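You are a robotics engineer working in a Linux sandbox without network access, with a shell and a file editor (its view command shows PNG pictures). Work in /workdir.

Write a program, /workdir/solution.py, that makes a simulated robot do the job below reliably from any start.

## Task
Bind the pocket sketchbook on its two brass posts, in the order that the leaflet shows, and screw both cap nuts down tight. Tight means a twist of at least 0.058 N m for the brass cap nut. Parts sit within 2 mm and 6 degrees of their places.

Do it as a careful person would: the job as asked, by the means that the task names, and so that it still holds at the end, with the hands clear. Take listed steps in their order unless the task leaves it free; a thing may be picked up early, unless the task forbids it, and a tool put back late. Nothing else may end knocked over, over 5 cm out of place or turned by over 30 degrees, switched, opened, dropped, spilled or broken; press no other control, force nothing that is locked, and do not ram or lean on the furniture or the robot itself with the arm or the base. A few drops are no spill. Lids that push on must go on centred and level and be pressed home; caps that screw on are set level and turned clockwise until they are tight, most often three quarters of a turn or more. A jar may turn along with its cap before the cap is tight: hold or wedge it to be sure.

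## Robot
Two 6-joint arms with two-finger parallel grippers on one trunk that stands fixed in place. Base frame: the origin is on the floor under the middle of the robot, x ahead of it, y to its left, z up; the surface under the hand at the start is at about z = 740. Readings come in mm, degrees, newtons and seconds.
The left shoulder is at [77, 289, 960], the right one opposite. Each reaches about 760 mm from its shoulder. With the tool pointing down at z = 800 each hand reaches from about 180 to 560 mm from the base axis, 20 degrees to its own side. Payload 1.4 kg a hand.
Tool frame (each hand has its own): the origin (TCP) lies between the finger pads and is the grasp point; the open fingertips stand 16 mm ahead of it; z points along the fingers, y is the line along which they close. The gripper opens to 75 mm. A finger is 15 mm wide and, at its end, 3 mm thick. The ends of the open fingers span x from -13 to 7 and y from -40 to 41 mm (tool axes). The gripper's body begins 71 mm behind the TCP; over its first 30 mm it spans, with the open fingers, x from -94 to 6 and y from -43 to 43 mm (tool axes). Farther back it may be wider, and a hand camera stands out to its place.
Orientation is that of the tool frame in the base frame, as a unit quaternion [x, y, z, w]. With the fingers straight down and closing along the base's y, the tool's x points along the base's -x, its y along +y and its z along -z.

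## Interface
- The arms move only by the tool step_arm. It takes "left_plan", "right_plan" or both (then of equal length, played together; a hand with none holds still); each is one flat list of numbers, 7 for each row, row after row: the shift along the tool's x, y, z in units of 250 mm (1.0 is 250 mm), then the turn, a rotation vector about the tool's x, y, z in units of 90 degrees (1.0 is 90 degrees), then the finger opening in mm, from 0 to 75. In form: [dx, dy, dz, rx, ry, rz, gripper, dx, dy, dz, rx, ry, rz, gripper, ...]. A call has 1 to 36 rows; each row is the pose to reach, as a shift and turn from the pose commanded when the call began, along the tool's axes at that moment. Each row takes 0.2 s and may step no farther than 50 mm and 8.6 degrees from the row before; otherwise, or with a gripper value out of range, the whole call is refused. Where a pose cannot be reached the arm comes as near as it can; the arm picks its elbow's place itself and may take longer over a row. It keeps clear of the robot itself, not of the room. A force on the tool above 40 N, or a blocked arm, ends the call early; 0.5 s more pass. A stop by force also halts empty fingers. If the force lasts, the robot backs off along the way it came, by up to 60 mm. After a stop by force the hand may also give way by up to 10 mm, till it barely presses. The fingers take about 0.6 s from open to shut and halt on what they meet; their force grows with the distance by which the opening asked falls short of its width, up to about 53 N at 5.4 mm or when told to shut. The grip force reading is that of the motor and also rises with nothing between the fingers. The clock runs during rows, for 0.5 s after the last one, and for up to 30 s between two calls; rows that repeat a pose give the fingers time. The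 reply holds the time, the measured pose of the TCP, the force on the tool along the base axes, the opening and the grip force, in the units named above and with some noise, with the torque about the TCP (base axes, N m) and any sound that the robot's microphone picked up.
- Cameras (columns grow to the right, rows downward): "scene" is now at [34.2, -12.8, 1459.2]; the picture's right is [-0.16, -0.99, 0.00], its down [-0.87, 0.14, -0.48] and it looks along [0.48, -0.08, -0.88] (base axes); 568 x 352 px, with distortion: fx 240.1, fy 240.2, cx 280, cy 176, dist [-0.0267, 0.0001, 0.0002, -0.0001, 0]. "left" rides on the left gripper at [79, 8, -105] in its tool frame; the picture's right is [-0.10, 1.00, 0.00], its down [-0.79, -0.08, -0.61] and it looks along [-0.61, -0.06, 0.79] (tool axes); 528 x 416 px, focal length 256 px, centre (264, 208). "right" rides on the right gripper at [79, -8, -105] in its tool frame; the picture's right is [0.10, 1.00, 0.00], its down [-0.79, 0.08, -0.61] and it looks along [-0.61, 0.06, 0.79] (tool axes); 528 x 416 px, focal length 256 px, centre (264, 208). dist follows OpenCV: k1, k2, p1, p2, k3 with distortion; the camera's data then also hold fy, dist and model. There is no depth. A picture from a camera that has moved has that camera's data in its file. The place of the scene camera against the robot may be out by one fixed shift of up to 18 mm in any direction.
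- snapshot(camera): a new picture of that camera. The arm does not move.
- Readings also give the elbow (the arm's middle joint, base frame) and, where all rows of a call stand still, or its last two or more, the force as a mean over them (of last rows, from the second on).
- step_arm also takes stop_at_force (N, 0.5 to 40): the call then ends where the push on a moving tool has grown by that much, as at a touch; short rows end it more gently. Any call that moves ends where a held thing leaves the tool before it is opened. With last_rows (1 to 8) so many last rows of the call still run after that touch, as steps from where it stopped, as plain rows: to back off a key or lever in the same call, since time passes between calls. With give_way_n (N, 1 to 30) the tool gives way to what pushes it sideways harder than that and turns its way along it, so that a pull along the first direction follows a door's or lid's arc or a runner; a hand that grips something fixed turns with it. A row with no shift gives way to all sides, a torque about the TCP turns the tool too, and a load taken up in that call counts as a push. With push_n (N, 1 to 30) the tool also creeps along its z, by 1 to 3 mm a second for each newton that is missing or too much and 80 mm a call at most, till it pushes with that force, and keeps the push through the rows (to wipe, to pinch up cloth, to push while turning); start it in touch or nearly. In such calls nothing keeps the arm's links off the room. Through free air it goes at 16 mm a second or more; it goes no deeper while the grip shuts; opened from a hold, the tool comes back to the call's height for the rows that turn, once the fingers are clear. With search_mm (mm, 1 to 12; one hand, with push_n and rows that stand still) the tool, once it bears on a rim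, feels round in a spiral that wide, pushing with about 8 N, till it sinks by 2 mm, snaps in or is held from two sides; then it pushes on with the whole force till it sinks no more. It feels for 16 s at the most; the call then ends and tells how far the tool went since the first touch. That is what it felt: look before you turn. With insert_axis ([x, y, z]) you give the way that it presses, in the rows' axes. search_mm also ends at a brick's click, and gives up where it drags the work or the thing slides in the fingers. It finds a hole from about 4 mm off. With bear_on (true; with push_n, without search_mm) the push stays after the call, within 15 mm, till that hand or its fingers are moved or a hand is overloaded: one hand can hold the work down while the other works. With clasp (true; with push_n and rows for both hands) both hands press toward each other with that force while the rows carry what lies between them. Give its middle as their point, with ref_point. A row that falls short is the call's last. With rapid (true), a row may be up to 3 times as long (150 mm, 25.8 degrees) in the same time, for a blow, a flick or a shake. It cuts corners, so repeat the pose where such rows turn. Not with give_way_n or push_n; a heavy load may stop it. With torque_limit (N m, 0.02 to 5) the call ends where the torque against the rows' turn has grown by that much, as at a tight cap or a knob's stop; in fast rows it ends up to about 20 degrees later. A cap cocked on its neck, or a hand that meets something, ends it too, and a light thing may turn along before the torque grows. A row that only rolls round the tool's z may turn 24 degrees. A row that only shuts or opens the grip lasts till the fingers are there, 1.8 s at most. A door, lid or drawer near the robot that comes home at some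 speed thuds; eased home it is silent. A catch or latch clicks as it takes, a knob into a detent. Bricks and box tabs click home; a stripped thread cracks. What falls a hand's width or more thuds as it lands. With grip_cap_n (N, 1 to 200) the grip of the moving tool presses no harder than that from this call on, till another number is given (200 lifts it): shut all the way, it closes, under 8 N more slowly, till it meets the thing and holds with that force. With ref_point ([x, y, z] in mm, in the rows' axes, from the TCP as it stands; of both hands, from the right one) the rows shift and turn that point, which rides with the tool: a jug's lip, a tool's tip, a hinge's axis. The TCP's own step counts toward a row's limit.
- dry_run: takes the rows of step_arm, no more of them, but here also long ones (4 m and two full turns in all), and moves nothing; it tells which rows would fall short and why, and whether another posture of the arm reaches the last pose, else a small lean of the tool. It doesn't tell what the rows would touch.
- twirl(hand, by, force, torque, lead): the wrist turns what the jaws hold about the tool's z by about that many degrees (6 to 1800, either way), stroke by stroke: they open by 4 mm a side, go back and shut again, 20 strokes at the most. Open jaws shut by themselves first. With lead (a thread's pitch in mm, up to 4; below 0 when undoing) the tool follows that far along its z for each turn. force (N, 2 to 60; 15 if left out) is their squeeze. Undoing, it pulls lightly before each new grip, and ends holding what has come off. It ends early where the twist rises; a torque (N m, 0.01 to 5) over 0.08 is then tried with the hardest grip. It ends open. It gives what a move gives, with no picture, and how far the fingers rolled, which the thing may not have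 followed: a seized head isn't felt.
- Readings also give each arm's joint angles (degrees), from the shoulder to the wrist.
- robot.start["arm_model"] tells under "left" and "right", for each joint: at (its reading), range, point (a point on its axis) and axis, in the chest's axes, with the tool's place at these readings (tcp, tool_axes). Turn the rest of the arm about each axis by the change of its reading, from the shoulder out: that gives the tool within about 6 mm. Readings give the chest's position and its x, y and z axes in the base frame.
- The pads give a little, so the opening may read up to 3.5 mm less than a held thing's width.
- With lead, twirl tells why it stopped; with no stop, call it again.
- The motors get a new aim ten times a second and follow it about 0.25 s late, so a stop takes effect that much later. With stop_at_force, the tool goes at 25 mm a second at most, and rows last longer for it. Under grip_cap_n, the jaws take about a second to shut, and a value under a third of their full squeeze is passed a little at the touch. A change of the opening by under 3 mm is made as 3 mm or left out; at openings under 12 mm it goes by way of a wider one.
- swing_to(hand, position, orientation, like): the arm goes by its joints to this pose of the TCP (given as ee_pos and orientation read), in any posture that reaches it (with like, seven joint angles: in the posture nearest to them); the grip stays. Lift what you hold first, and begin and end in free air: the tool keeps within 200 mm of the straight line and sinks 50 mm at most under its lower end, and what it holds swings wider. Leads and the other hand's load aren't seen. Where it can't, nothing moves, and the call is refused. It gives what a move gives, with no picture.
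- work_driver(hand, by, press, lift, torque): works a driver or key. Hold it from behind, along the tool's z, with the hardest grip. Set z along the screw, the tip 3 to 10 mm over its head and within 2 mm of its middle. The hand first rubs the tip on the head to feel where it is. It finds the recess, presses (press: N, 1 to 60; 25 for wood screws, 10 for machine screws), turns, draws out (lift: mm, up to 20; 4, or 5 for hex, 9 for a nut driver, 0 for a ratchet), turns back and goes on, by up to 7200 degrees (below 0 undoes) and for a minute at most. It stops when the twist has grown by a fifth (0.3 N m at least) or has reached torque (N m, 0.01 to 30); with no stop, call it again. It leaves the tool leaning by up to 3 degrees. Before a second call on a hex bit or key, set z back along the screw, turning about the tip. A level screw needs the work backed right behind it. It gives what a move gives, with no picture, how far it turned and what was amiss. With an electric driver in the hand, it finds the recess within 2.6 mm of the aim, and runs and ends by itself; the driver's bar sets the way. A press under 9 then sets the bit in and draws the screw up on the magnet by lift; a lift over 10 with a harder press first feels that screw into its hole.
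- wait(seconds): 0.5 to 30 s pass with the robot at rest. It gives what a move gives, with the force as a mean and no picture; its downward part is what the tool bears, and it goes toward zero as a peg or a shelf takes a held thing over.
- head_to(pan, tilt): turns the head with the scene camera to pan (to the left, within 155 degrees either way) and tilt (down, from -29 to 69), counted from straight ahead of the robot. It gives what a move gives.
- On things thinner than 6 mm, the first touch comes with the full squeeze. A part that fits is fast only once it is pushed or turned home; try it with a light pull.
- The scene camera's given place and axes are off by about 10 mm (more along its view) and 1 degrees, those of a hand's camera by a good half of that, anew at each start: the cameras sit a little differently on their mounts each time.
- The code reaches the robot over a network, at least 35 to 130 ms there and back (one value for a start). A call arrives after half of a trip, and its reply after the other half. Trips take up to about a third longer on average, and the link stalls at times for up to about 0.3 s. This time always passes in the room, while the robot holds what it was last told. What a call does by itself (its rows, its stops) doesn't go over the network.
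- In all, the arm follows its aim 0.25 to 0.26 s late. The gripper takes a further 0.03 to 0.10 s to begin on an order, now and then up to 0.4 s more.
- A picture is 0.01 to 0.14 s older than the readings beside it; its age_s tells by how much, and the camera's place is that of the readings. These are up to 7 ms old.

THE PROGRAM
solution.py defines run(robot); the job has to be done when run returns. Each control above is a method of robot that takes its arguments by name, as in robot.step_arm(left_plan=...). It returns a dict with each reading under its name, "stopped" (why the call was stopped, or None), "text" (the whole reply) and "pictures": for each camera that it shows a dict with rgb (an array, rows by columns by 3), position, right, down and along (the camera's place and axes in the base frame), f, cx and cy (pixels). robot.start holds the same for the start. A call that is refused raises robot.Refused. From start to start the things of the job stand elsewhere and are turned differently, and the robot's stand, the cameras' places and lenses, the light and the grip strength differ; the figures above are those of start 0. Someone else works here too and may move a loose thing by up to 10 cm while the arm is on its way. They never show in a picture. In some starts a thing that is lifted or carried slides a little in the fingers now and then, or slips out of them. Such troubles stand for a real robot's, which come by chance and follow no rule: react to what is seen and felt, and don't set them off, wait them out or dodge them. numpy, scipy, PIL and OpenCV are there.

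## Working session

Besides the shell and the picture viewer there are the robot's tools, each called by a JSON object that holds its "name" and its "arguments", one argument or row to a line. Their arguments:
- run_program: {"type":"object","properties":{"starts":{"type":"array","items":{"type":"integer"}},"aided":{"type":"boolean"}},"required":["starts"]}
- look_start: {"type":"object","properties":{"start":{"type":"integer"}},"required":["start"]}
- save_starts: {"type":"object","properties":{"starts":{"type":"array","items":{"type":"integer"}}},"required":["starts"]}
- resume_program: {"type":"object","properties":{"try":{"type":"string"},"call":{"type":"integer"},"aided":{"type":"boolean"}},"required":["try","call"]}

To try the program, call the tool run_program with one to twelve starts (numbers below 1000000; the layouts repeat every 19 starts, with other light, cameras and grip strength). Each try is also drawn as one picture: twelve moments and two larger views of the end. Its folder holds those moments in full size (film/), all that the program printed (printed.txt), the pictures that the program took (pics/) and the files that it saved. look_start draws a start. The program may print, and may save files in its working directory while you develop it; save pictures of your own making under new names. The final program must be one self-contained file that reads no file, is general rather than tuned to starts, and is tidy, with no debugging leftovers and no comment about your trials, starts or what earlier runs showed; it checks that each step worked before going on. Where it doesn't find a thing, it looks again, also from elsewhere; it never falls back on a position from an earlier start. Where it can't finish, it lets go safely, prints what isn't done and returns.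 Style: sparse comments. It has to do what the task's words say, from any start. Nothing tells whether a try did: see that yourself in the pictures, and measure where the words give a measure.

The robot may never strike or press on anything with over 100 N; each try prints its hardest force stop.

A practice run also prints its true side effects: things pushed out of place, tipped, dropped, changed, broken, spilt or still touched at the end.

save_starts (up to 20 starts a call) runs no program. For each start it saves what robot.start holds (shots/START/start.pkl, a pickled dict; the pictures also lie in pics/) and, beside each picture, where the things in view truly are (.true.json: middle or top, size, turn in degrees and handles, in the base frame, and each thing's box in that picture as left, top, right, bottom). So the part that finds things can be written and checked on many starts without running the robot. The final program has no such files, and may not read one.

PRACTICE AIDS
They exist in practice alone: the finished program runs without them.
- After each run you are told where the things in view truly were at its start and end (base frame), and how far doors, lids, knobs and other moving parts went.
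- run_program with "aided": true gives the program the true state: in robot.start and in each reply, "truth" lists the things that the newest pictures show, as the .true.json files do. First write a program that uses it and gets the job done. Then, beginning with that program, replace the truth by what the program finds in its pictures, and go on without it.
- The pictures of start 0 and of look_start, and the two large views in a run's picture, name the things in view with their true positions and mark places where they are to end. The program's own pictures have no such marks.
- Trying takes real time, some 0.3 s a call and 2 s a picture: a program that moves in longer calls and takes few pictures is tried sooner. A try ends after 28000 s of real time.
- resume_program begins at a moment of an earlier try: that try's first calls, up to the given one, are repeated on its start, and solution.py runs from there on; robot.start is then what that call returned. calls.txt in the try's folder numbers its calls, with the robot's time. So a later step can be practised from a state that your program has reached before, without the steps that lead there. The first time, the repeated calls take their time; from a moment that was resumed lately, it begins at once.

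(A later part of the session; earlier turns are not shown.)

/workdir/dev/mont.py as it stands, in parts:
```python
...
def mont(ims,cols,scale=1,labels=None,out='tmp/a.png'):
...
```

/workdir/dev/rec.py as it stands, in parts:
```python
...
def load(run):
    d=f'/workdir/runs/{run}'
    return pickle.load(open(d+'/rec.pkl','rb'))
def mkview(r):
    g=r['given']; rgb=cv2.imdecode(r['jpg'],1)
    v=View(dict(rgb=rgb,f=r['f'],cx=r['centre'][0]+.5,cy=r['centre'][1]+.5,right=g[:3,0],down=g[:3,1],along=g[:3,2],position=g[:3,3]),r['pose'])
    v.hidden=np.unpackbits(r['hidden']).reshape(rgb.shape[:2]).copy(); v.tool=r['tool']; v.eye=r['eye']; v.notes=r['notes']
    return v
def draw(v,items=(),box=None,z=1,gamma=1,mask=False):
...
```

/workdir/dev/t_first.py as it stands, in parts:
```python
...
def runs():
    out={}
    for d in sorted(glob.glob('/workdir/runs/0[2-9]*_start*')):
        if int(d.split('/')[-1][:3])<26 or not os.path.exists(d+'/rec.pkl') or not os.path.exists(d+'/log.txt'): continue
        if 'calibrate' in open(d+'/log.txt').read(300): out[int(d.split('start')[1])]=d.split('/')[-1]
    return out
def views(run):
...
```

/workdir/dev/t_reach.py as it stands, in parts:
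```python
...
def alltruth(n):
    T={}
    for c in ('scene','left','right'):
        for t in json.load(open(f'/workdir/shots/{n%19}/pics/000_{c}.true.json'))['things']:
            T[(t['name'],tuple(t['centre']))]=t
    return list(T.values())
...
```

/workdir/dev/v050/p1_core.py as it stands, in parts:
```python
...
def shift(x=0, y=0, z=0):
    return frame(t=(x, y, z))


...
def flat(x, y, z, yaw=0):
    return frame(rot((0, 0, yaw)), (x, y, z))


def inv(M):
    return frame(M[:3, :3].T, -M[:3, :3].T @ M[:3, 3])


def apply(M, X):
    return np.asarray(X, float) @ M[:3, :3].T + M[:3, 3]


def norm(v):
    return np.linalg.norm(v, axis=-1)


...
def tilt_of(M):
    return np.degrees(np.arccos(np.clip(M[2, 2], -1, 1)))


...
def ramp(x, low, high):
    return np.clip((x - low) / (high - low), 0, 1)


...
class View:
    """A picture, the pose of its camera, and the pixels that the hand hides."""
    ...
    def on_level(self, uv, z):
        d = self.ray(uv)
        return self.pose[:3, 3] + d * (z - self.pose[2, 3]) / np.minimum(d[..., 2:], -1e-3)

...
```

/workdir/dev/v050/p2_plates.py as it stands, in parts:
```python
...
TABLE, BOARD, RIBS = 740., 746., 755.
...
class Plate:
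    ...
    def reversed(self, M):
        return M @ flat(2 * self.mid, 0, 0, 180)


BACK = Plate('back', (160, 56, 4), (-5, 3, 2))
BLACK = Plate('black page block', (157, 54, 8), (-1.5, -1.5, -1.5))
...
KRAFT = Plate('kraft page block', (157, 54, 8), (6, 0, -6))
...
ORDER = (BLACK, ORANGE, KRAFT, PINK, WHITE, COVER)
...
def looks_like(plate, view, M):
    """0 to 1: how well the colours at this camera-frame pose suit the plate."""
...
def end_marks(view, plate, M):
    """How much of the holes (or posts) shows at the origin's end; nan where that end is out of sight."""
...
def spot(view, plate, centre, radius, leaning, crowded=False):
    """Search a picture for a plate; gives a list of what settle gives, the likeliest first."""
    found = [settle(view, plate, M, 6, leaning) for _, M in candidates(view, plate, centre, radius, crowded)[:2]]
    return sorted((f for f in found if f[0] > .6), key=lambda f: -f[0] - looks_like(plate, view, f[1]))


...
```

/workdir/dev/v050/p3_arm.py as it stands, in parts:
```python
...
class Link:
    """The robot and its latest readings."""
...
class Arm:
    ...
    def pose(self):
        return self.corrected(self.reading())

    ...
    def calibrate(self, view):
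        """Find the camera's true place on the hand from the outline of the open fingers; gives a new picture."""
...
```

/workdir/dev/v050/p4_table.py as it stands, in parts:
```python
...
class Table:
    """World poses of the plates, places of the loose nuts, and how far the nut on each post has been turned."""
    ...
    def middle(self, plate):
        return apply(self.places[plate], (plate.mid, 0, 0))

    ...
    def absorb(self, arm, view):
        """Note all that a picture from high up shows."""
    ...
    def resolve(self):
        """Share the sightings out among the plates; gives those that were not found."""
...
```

```bash
cd /workdir; md5sum solution.py runs/051_start129/solution.py runs/050_start114/solution.py; ls runs/051_start129/pics | wc -l; ls runs/051_start129/pics | head -8; ls runs/051_start129/pics | tail -6; for s in 129 126; do echo == $s; awk '{if($4=="snapshot") printf "%s@%d ", $1,$2}' runs/051_start$s/calls.txt | cut -c1-1900; echo; done
```

```text
6eba0a1ed1705877692f645ced21f94c  solution.py
6eba0a1ed1705877692f645ced21f94c  runs/051_start129/solution.py
6eba0a1ed1705877692f645ced21f94c  runs/050_start114/solution.py
494
000_left.json
000_left.png
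000_right.json
000_right.png
000_scene.json
000_scene.png
005_left.json
005_left.png
803_left.json
803_left.png
809_left.json
809_left.png
817_left.json
817_left.png
== 129
4@8 5@8 7@12 9@18 11@23 14@34 15@34 17@39 19@45 21@49 23@57 25@59 30@67 34@74 38@80 41@87 43@89 52@108 54@112 56@118 58@122 61@133 63@138 65@144 67@148 70@158 75@170 77@175 79@180 81@185 84@196 86@200 88@206 90@211 92@219 96@229 98@234 100@239 102@244 105@254 107@259 109@265 111@269 113@275 115@280 117@282 119@285 124@293 129@303 131@306 133@309 135@311 137@314 142@325 146@336 149@340 158@354 162@360 164@363 166@366 168@368 170@371 175@382 178@387 180@389 186@399 190@406 192@409 194@412 196@415 198@418 201@423 203@426 205@428 207@432 213@447 217@454 220@457 227@469 232@482 234@485 236@487 238@490 240@493 242@496 247@505 249@513 251@514 256@523 260@532 264@538 269@550 271@552 276@560 279@566 281@569 283@572 285@575 287@577 289@580 292@586 294@589 296@591 298@594 303@604 306@614 308@616 314@626 317@630 319@633 321@636 323@639 326@643 334@659 337@665 341@672 345@679 349@688 351@691 353@694 357@701 361@711 363@715 365@717 367@720 369@722 371@725 373@728 375@731 377@734 381@745 383@748 385@750 387@753 389@756 391@758 393@761 395@764 397@767 399@770 404@777 408@790 412@797 416@805 420@813 422@816 424@819 428@826 431@832 433@836 435@838 437@841 439@843 441@846 443@849 445@852 450@859 453@892 455@894 466@916 470@928 472@930 477@942 479@946 481@948 483@951 486@958 489@966 492@973 495@980 498@988 501@995 504@1002 507@1009 510@1017 513@1024 516@1031 519@1039 522@1046 525@1053 528@1061 531@1069 534@1076 537@1084 540@1091 543@1098 546@1106 549@1113 552@1121 555@1128 558@1135 561@1142 564@1150 567@1157 570@1165 573@1172 579@1183 585@1193 591@1203 597@1214 603@1224 609@1232 611@1236 613@1240 615@1243 617@1245 620@1253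 623@1260 626@1267 629@1275 632@1282 635@1289 638@1296 641@1304 644@1311 647@1318 650@1326 653@1333 656@1341 659@1348 662@1355 665@1363 668@1370 671@1377 674@1385 677@1392 680@1399 683@1407 686@1414 689@1421 692@1429 695@1436 698@1443 701@1451 704@1458 707@1466 713@1477

== 126
4@6 5@6 7@11 9@17 11@22 14@33 15@33 17@38 19@44 21@48 23@71 27@90 32@97 40@110 44@119 48@125 52@136 54@138 59@146 63@153 67@159 69@163 72@167 77@175 82@189 84@192 86@195 88@198 90@201 95@212 99@223 101@225 106@234 109@239 111@242 113@244 115@247 117@250 119@253 124@264 127@270 129@272 136@284 139@289 141@292 143@295 145@298 147@300 149@304 155@319 158@324 160@326 166@336 171@349 173@352 175@355 177@358 179@360 181@363 183@366 185@369 188@374 190@377 192@380 194@383 201@406 205@418 208@422 216@435 221@445 225@451 229@461 232@465 238@475 241@482 243@485 245@488 247@490 249@493 251@496 256@506 259@516 262@520 264@522 266@524 276@546 278@549 280@553 282@557 285@566 287@569 289@573 291@576 293@582 295@584 301@594 304@599 306@601 308@604 310@607 312@609 314@612 316@615 318@618 321@622 328@637 331@643 335@650 339@657 343@666 345@669 347@672 351@680 354@688 356@692 358@694 360@696 362@699 364@702 366@705 368@708 370@711 372@713 377@721 382@734 386@742 390@749 394@757 396@760 398@763 400@766 404@774 408@781 410@785 413@789 415@791 417@794 419@797 421@800 423@803 425@806 429@816 431@819 433@822 435@825 437@828 439@831 444@838 447@867 449@869 461@893 466@907 470@913 478@929 480@933 482@936 484@938 486@940 489@948 491@949 493@951 496@958 499@966 502@973 505@981 508@988 511@995 514@1003 517@1010 520@1018 523@1025 526@1032 529@1040 532@1047 535@1054 538@1062 541@1069 544@1077 547@1084 550@1092 553@1100 556@1107 559@1114 562@1122 565@1129 568@1136 571@1144 574@1151 577@1159 580@1166 586@1176 592@1187 598@1197 604@1208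 610@1218 617@1229 620@1235 622@1239 624@1242 626@1244 629@1252 632@1259 635@1267 638@1274 641@1281 644@1289 647@1296 650@1304 653@1311 656@1319 659@1326 662@1333 665@1341 668@1348 671@1355 674@1363 677@1370 680@1377 683@1385 686@1392 689@1400 692@1407 695@1414 698@1422 701@1429 704@1437 707@1444 710@1452 713@1459 716@1466 722@1477 728@1487 734@1498 740@1508 746@1518 75
```

View /workdir/runs/051_start129/film.png

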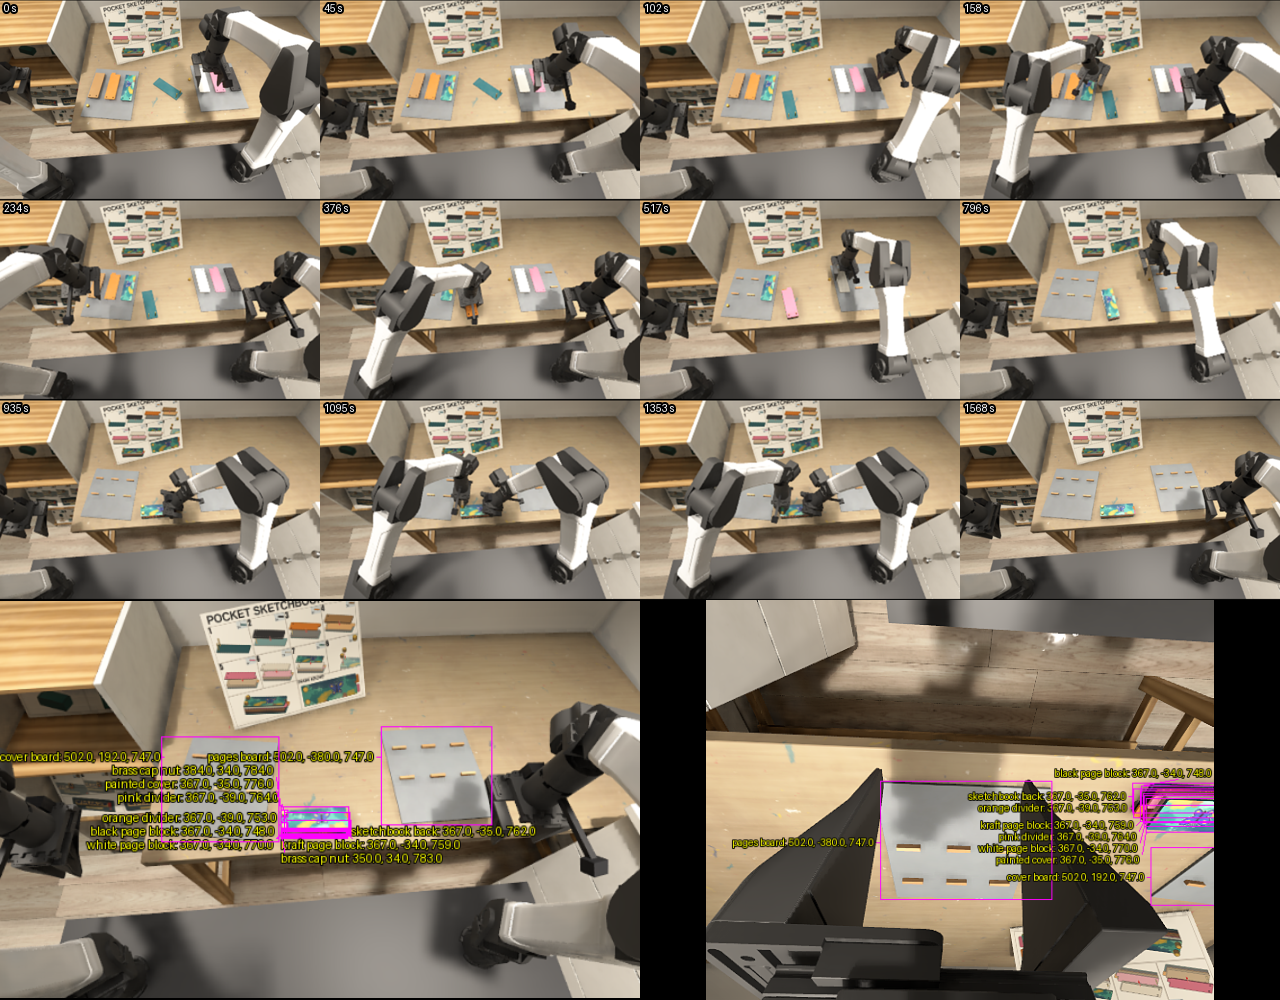

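```bash
cd /workdir; ls runs/051_start129/pics | grep png | sed -n 14,44p | tr '\n' ' '; echo; ls runs/051_start126/pics | grep png | awk -F_ '$1>250 && $1<290' | tr '\n' ' '; python3 - <<'EOF'
import cv2,glob,numpy as np
def pic(s,k):
    f=sorted(glob.glob(f'/workdir/runs/051_start{s}/pics/*_[lr]*.png'),key=lambda f:abs(int(f.split('/')[-1].split('_')[0])-k))[0]
    im=cv2.imread(f); cv2.putText(im,f'{s} '+f.split('/')[-1],(4,14),0,.5,(0,255,255),1); return im
L=[pic(129,k) for k in (42,44,76,97,116,118)]+[pic(126,k) for k in (265,267)]+[pic(146,9999)]
cv2.imwrite('/workdir/tmp/a.png',np.vstack([np.hstack(L[i:i+3]) for i in (0,3,6)]))
EOF
```

```text
030_right.png 032_right.png 038_right.png 043_right.png 048_right.png 052_right.png 055_right.png 067_left.png 069_left.png 072_left.png 074_left.png 078_right.png 081_right.png 083_right.png 086_right.png 090_left.png 096_left.png 098_left.png 101_left.png 103_left.png 107_right.png 109_right.png 112_right.png 114_right.png 117_left.png 121_left.png 124_left.png 126_left.png 128_left.png 132_right.png 134_right.png 
256_right.png 260_right.png 264_right.png 267_right.png 274_right.png 277_right.png 279_right.png 281_right.png 283_right.png 286_right.png 288_right.png 
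```

View /workdir/tmp/a.png

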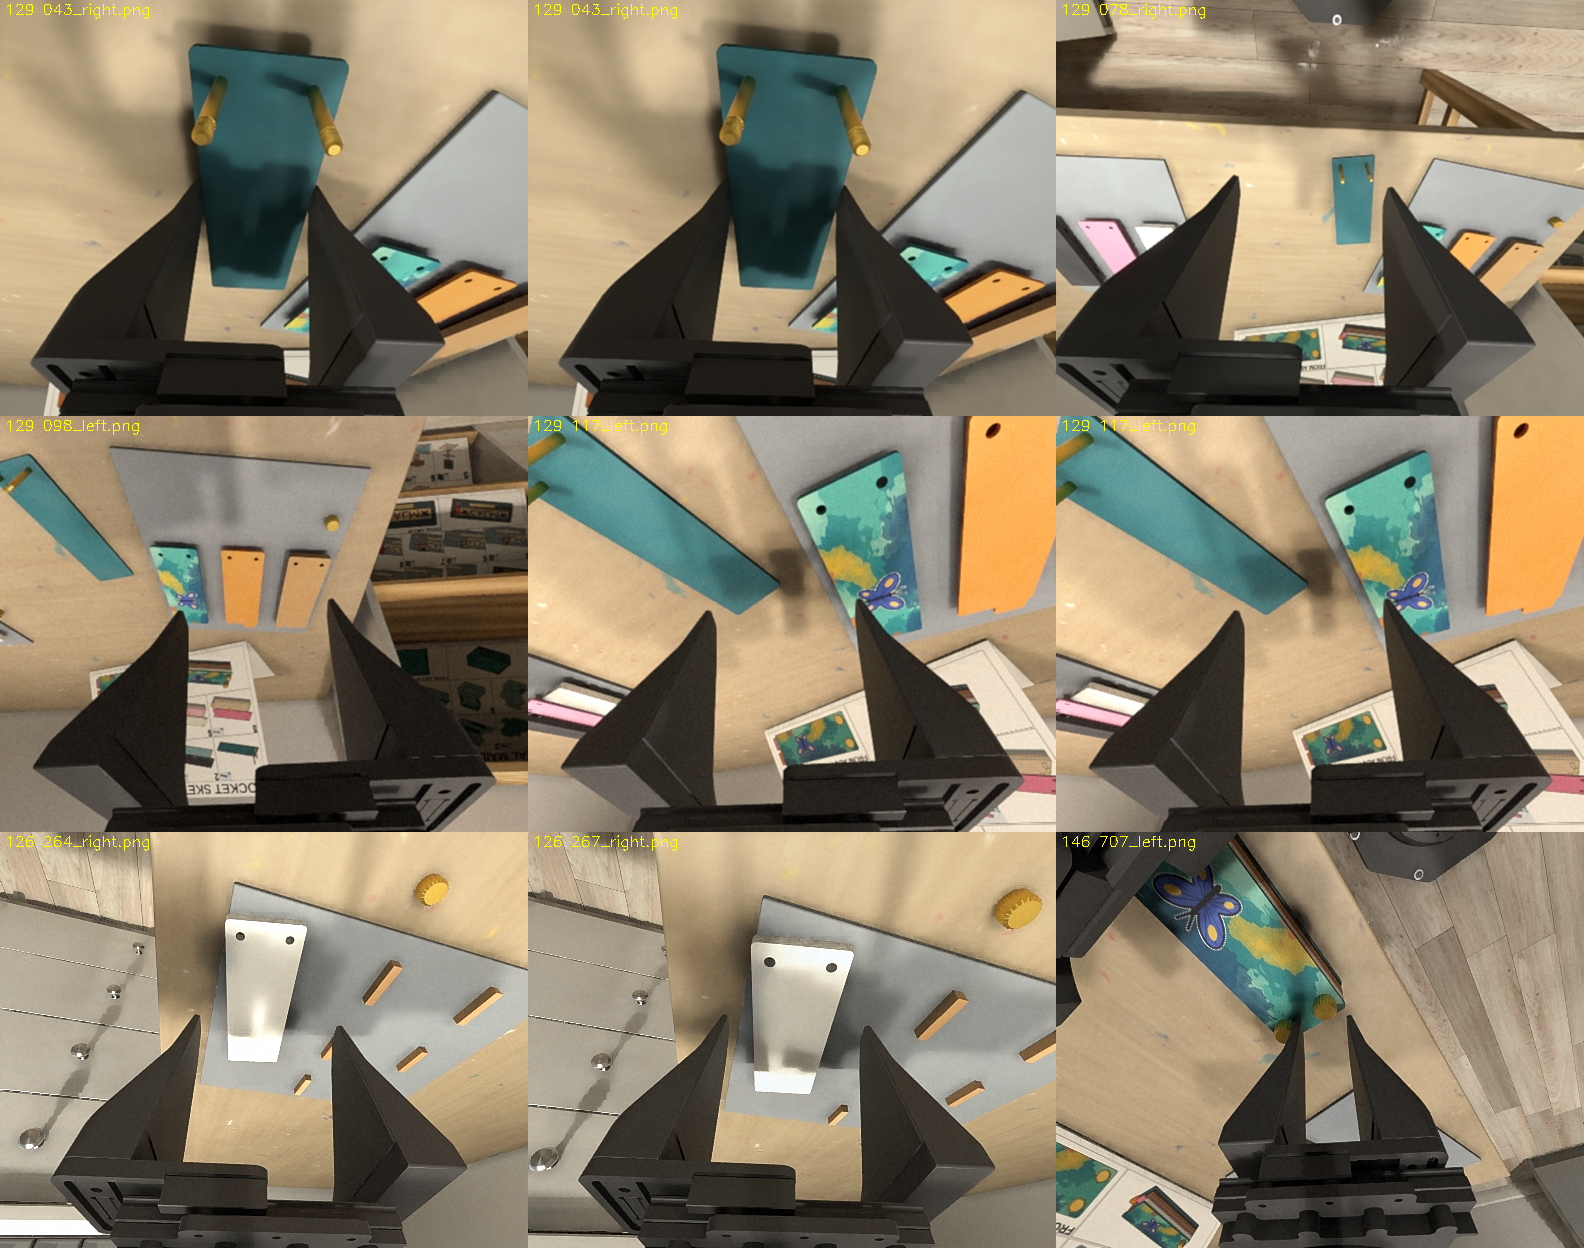

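```bash
cd /workdir; python3 - <<'EOF'
import cv2,glob,numpy as np
def pic(s,n):
    f=f'/workdir/runs/051_start{s}/pics/{n}.png'
    im=cv2.imread(f); cv2.putText(im,f'{s} '+n,(4,14),0,.5,(0,255,255),1); return im
L=[pic(129,k) for k in ('052_right','055_right','067_left','069_left','072_left','074_left','078_right','081_right','083_right')]
cv2.imwrite('/workdir/tmp/a.png',np.vstack([np.hstack(L[i:i+3]) for i in (0,3,6)]))
EOF
sed -n 38,56p runs/051_start129/calls.txt | tr '\n' ';'; cat runs/051_start129/pics/072_left.json | head -c 600; cat dev/fake.py
```

```text
38 80.2 s snapshot;39 82.1 s step_arm;40 86.9 s step_arm;41 87.0 s snapshot;42 89.1 s step_arm;43 89.2 s snapshot;44 91.1 s step_arm;45 93.1 s step_arm;46 95.3 s step_arm;47 98.4 s step_arm;48 99.4 s step_arm;49 101.8 s step_arm;50 105.2 s step_arm;51 108.0 s step_arm;52 108.0 s snapshot;53 112.5 s step_arm;54 112.6 s snapshot;55 118.2 s step_arm;56 118.3 s snapshot;{"position": [227.6, 47.6, 1004.4], "right": [0.1015, 0.9935, 0.052], "down": [0.6068, -0.1033, 0.7881], "along": [0.7883, -0.0485, -0.6134], "f": 255.8, "cx": 264.0, "cy": 208.0, "age_s": 0.046}from rec import *
class Fake:
    def __init__(s,n=2): s.start=pickle.load(open(f'/workdir/shots/{n}/start.pkl','rb'))
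def arms(n=2):
    l=Link(Fake(n)); return Arm(l,'left'),Arm(l,'right')
```

View /workdir/tmp/a.png

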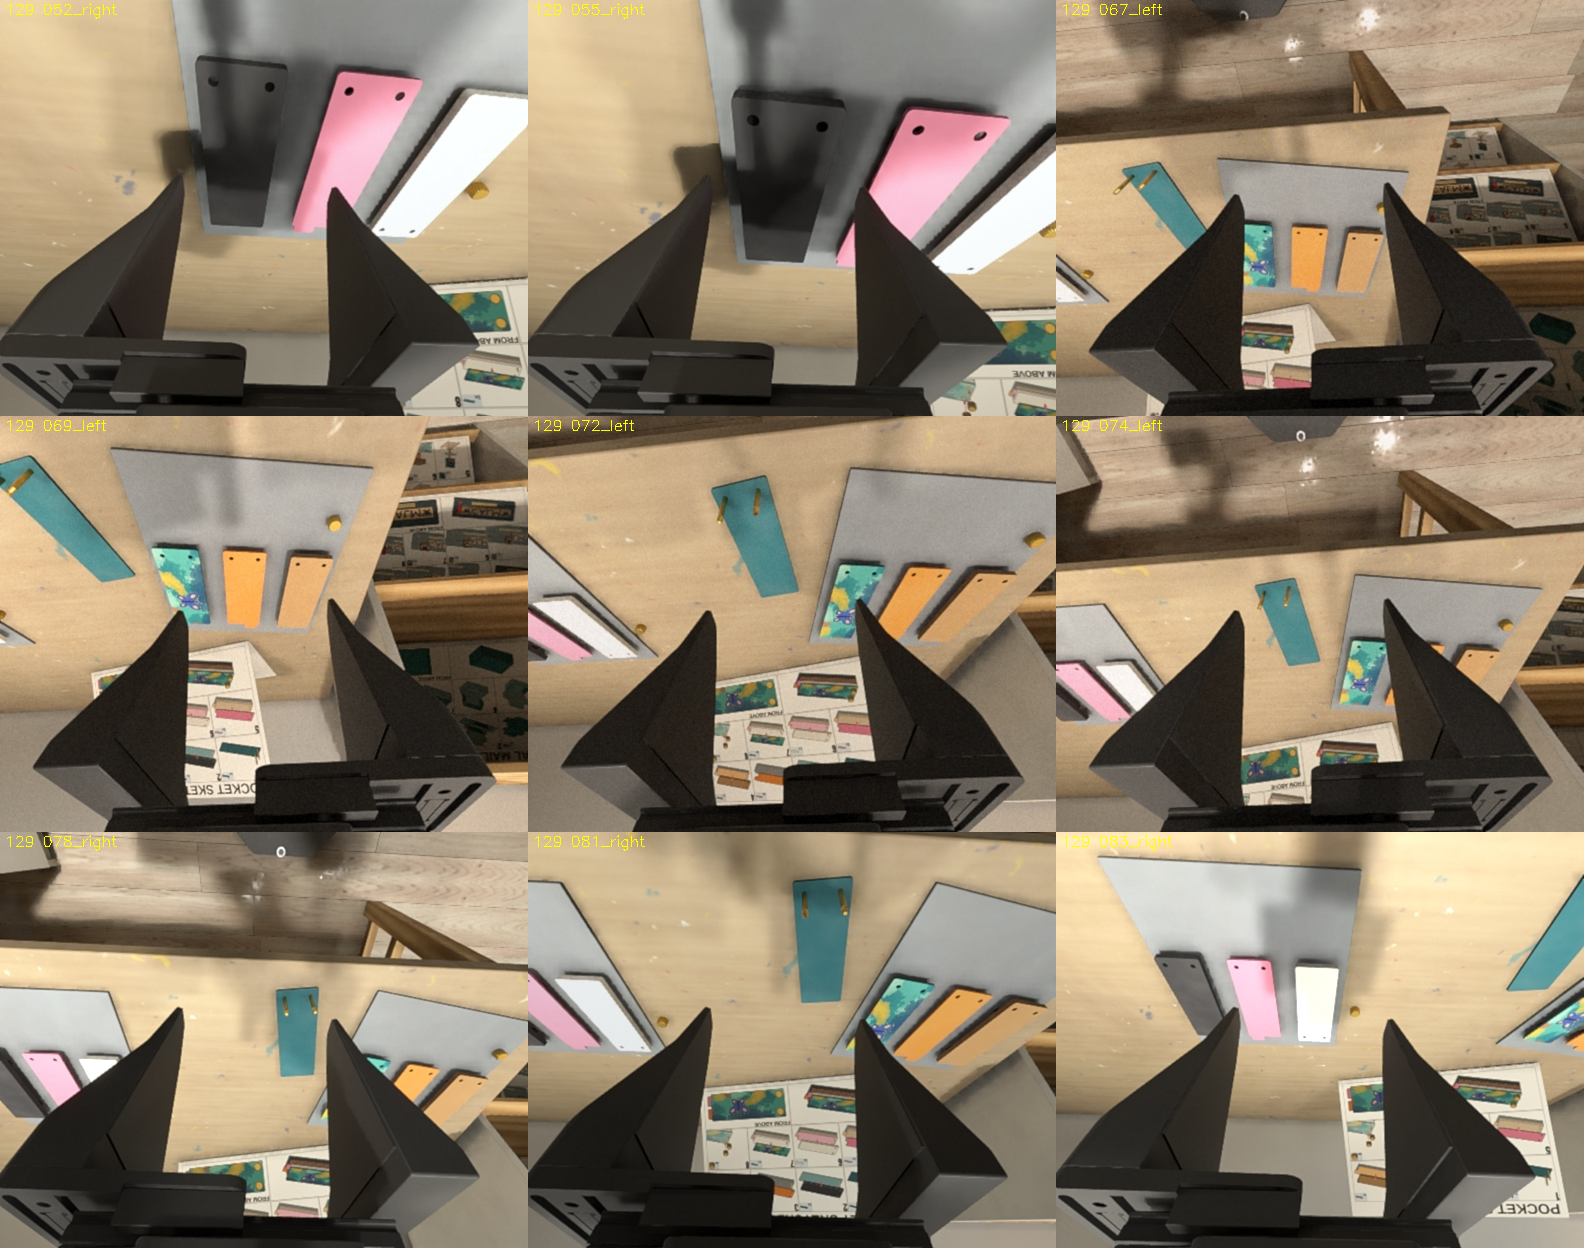

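{"name": "save_starts", "arguments": {
  "starts": [129]
}}

```text
shots/129: start.pkl, pics/000_scene.true.json, pics/000_right.true.json, pics/000_left.true.json
```

```bash
cd /workdir/dev; cat > t_replay.py <<'EOF'
from fake import *
import json,builtins
builtins.LOG=lambda *a:None
class Replay:
    def __init__(s,run,n):
        s.d=f'/workdir/runs/{run}/pics/'; s.start=pickle.load(open(f'/workdir/shots/{n}/start.pkl','rb'))
        s.link=Link(s); s.link.now=dict(s.start); s.A={k:Arm(s.link,k) for k in ('left','right')}
        s.files=sorted((f[:-4] for f in os.listdir(s.d) if f.endswith('.png') and not f.startswith('000')),key=lambda f:int(f.split('_')[0]))
    def snapshot(s,camera):
        p=json.load(open(s.d+s.cur+'.json')); p['rgb']=cv2.imread(s.d+s.cur+'.png')[...,::-1]
        T=View(p).given@inv(s.A[camera].mount); s.link.now[camera+'_ee_pos']=T[:3,3]; s.link.now[camera+'_opening']=75.
        return {'pictures':{camera:p}}
    def look(s,f):
        s.cur=f; a=s.A[f.split('_')[1]]; v=a.look()
        if not a.calibrated: v=a.calibrate(v)
        return a,v
if __name__=='__main__':
    R=Replay('051_start129',129); T=Table()
    F=R.files[:10]; print(F)
    for f in F[1:5]+F[6:10]: T.absorb(*R.look(f))
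    print('missing',[p.name for p in T.resolve()],{p.name[:5]:T.middle(p).round().tolist() for p in T.places})
    T.places[BACK]=flat(315,-35,744,10)
    ims=[]
    for lo,hi in ((67,86),(96,114)):
        T.seen=[]
        for f in R.files:
            if lo<=int(f[:3])<=hi:
                a,v=R.look(f); m=len(T.seen); T.absorb(a,v); it=[]
                for s in T.seen[m:]:
                    if s.plate is BLACK: print(f,s.middle.round(),'w %.2f holes %.2f tilt %d'%(s.weight,s.holes,tilt_of(s.pose))); it.append((inv(v.pose)@s.pose,BLACK.model))
                if it and lo==67: ims.append(draw(v,it,None,1,.8,True))
        print('missing',[p.name for p in T.resolve()],{p.name[:5]:T.middle(p).round().tolist() for p in T.places})
    mont(ims,3,1,range(len(ims)))
EOF
python3 t_replay.py
```

```text
['005_left', '006_left', '009_left', '012_left', '014_left', '018_right', '019_right', '022_right', '025_right', '027_right']
missing [] {'white': [534.0, -291.0, 763.0], 'back': [506.0, -98.0, 744.0], 'pink ': [537.0, -376.0, 758.0], 'black': [540.0, -459.0, 763.0], 'orang': [511.0, 191.0, 758.0], 'kraft': [525.0, 274.0, 763.0], 'paint': [505.0, 113.0, 759.0]}
069_left [434. 453. 771.] w 0.17 holes 0.48 tilt 9
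083_right [ 528. -460.  766.] w 0.11 holes 0.00 tilt 2
083_right [471.  65. 755.] w 0.08 holes 0.29 tilt 15
missing [] {'white': [533.0, -291.0, 763.0], 'back': [417.0, 9.0, 744.0], 'pink ': [536.0, -376.0, 758.0], 'black': [528.0, -460.0, 763.0], 'orang': [531.0, 195.0, 758.0], 'kraft': [538.0, 278.0, 763.0], 'paint': [512.0, 116.0, 750.0]}
112_right [ 529. -460.  765.] w 0.11 holes 0.00 tilt 2
112_right [475.  64. 755.] w 0.09 holes 0.29 tilt 15
114_right [498.  86. 746.] w 0.03 holes 0.00 tilt 14
missing [] {'white': [534.0, -291.0, 763.0], 'back': [415.0, 2.0, 744.0], 'pink ': [533.0, -372.0, 758.0], 'black': [529.0, -460.0, 763.0], 'orang': [524.0, 195.0, 758.0], 'kraft': [526.0, 279.0, 763.0], 'paint': [521.0, 113.0, 759.0]}
```

View /workdir/tmp/a.png

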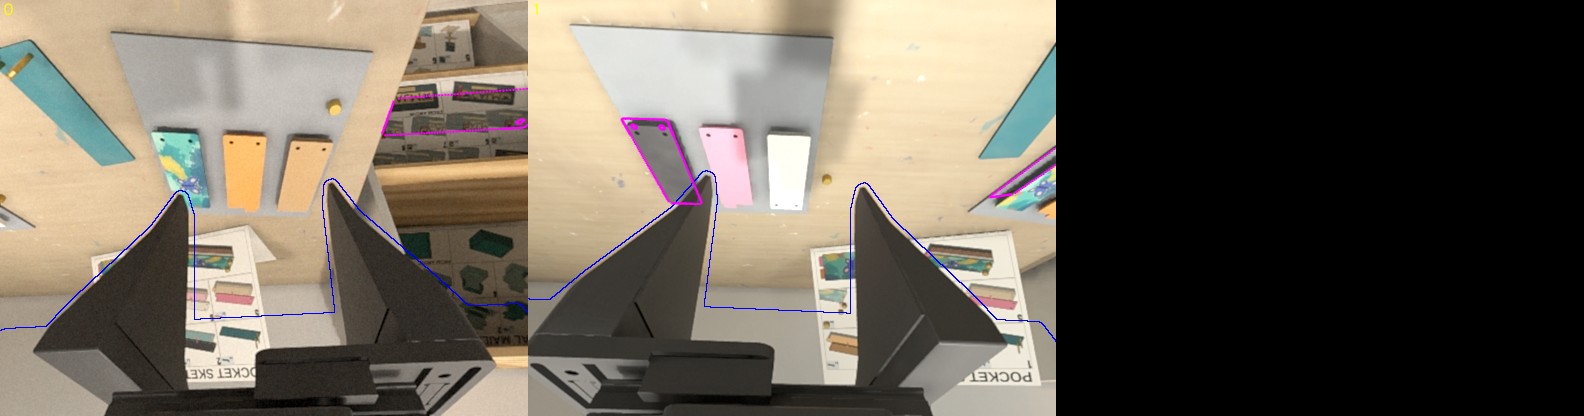

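```bash
cd /workdir/dev; cat > t_lift.py <<'EOF'
from fake import *
from t_reach import alltruth
import t_first
from multiprocessing import Pool
cv2.setNumThreads(1)
def marks(v,p,M):
    return [[end_marks(v,p,N@shift(z=k*p.thick)) for k in (0,.5,1,1.5)] for N in (M,p.reversed(M))]
def one(a):
    n,run=a; tr={t['name']:np.array(t['centre']) for t in alltruth(n)}; out=[]
    for k,r in enumerate(t_first.views(run)[:8]):
        v=mkview(r); centre=v.on_level((v.centre[0], v.centre[1] - 70), RIBS)[:2]
        for p in (BLACK,KRAFT):
            if p.name not in tr or p is KRAFT and n%2: continue
            for q,M,_ in spot(v,p,(*centre,RIBS+p.thick-6),270,True,p is BLACK):
                X=apply(v.pose@M,(p.mid,0,0))
                near=[o.name for o in ORDER if o.name in tr and (abs((X-tr[o.name])[:2])<(40,48)).all()]
                if abs(X[2]-RIBS)<45: out.append((p.name,'true' if p.name in near else 'other' if near else 'false',n,k,marks(v,p,M),q*(.3+.7*looks_like(p,v,M))/(1+(norm(apply(M,(p.mid,0,0)))/450)**4),X))
    return out
if __name__=='__main__':
    with Pool(2) as p: O=sum(p.map(one,list(t_first.runs().items()),1),[])
    pickle.dump(O,open('/workdir/tmp/lift.pkl','wb'))
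    for name in (BLACK.name,KRAFT.name):
        for lab in ('true','false'):
            m=np.nan_to_num(np.array([o[4] for o in O if o[:2]==(name,lab)]),nan=-1)
            for t,x in (('now',m[:,0,0]),('0,1',m[:,0,[0,2]].max(1)),('0,.5,1',m[:,0,:3].max(1)),('all',m[:,0].max(1)),('0,1 both',m[:,:,[0,2]].max((1,2)))):
                x=np.where(x<0,.6,x); print(name[:5],lab,len(x),t,'mean proof %.2f'%ramp(x,.5,.85).mean(),'>.75: %.2f'%(x>.75).mean(),'<.55: %.2f'%(x<.55).mean())
EOF
timeout 570 python3 t_lift.py; grep -n PATIENCE p6_nuts.py | head -1
```

```text
black true 155 now mean proof 0.69 >.75: 0.63 <.55: 0.18
black true 155 0,1 mean proof 0.70 >.75: 0.64 <.55: 0.16
black true 155 0,.5,1 mean proof 0.70 >.75: 0.64 <.55: 0.15
black true 155 all mean proof 0.70 >.75: 0.64 <.55: 0.16
black true 155 0,1 both mean proof 0.70 >.75: 0.66 <.55: 0.25
black false 145 now mean proof 0.12 >.75: 0.03 <.55: 0.70
black false 145 0,1 mean proof 0.15 >.75: 0.03 <.55: 0.63
black false 145 0,.5,1 mean proof 0.17 >.75: 0.03 <.55: 0.60
black false 145 all mean proof 0.19 >.75: 0.04 <.55: 0.57
black false 145 0,1 both mean proof 0.16 >.75: 0.05 <.55: 0.70
kraft true 81 now mean proof 0.70 >.75: 0.64 <.55: 0.20
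kraft true 81 0,1 mean proof 0.71 >.75: 0.64 <.55: 0.19
kraft true 81 0,.5,1 mean proof 0.71 >.75: 0.64 <.55: 0.17
kraft true 81 all mean proof 0.74 >.75: 0.65 <.55: 0.14
kraft true 81 0,1 both mean proof 0.70 >.75: 0.64 <.55: 0.22
kraft false 27 now mean proof 0.13 >.75: 0.00 <.55: 0.56
kraft false 27 0,1 mean proof 0.15 >.75: 0.00 <.55: 0.52
kraft false 27 0,.5,1 mean proof 0.17 >.75: 0.00 <.55: 0.44
kraft false 27 all mean proof 0.17 >.75: 0.00 <.55: 0.44
kraft false 27 0,1 both mean proof 0.07 >.75: 0.00 <.55: 0.81
8:PATIENCE = 30
```

```bash
cd /workdir; md5sum solution.py runs/05[01]_start*/solution.py | cut -d' ' -f1 | sort | uniq -c; cat runs/05[01]_start*/printed.txt | sed -E 's/the (left|right) arm was stopped.*left the tool.*/slip/; s/tight at .*/tight/' | sort | uniq -c; grep -l "left the tool" runs/05[01]_start*/printed.txt | wc -l; grep -ho "tight at [0-9.]*" runs/05[01]_start*/printed.txt | sort | sed -n '1p;$p'
```

```text
     25 6eba0a1ed1705877692f645ced21f94c
     48 A nut is down on the cover and tight
      9 Taking a new look, as slip
      2 Taking a new look, as the black page block is not where it was.
      1 Taking a new look, as the fingers missed the painted cover.
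     24 The sketchbook is bound.
6
tight at 0.26
tight at 0.41
```

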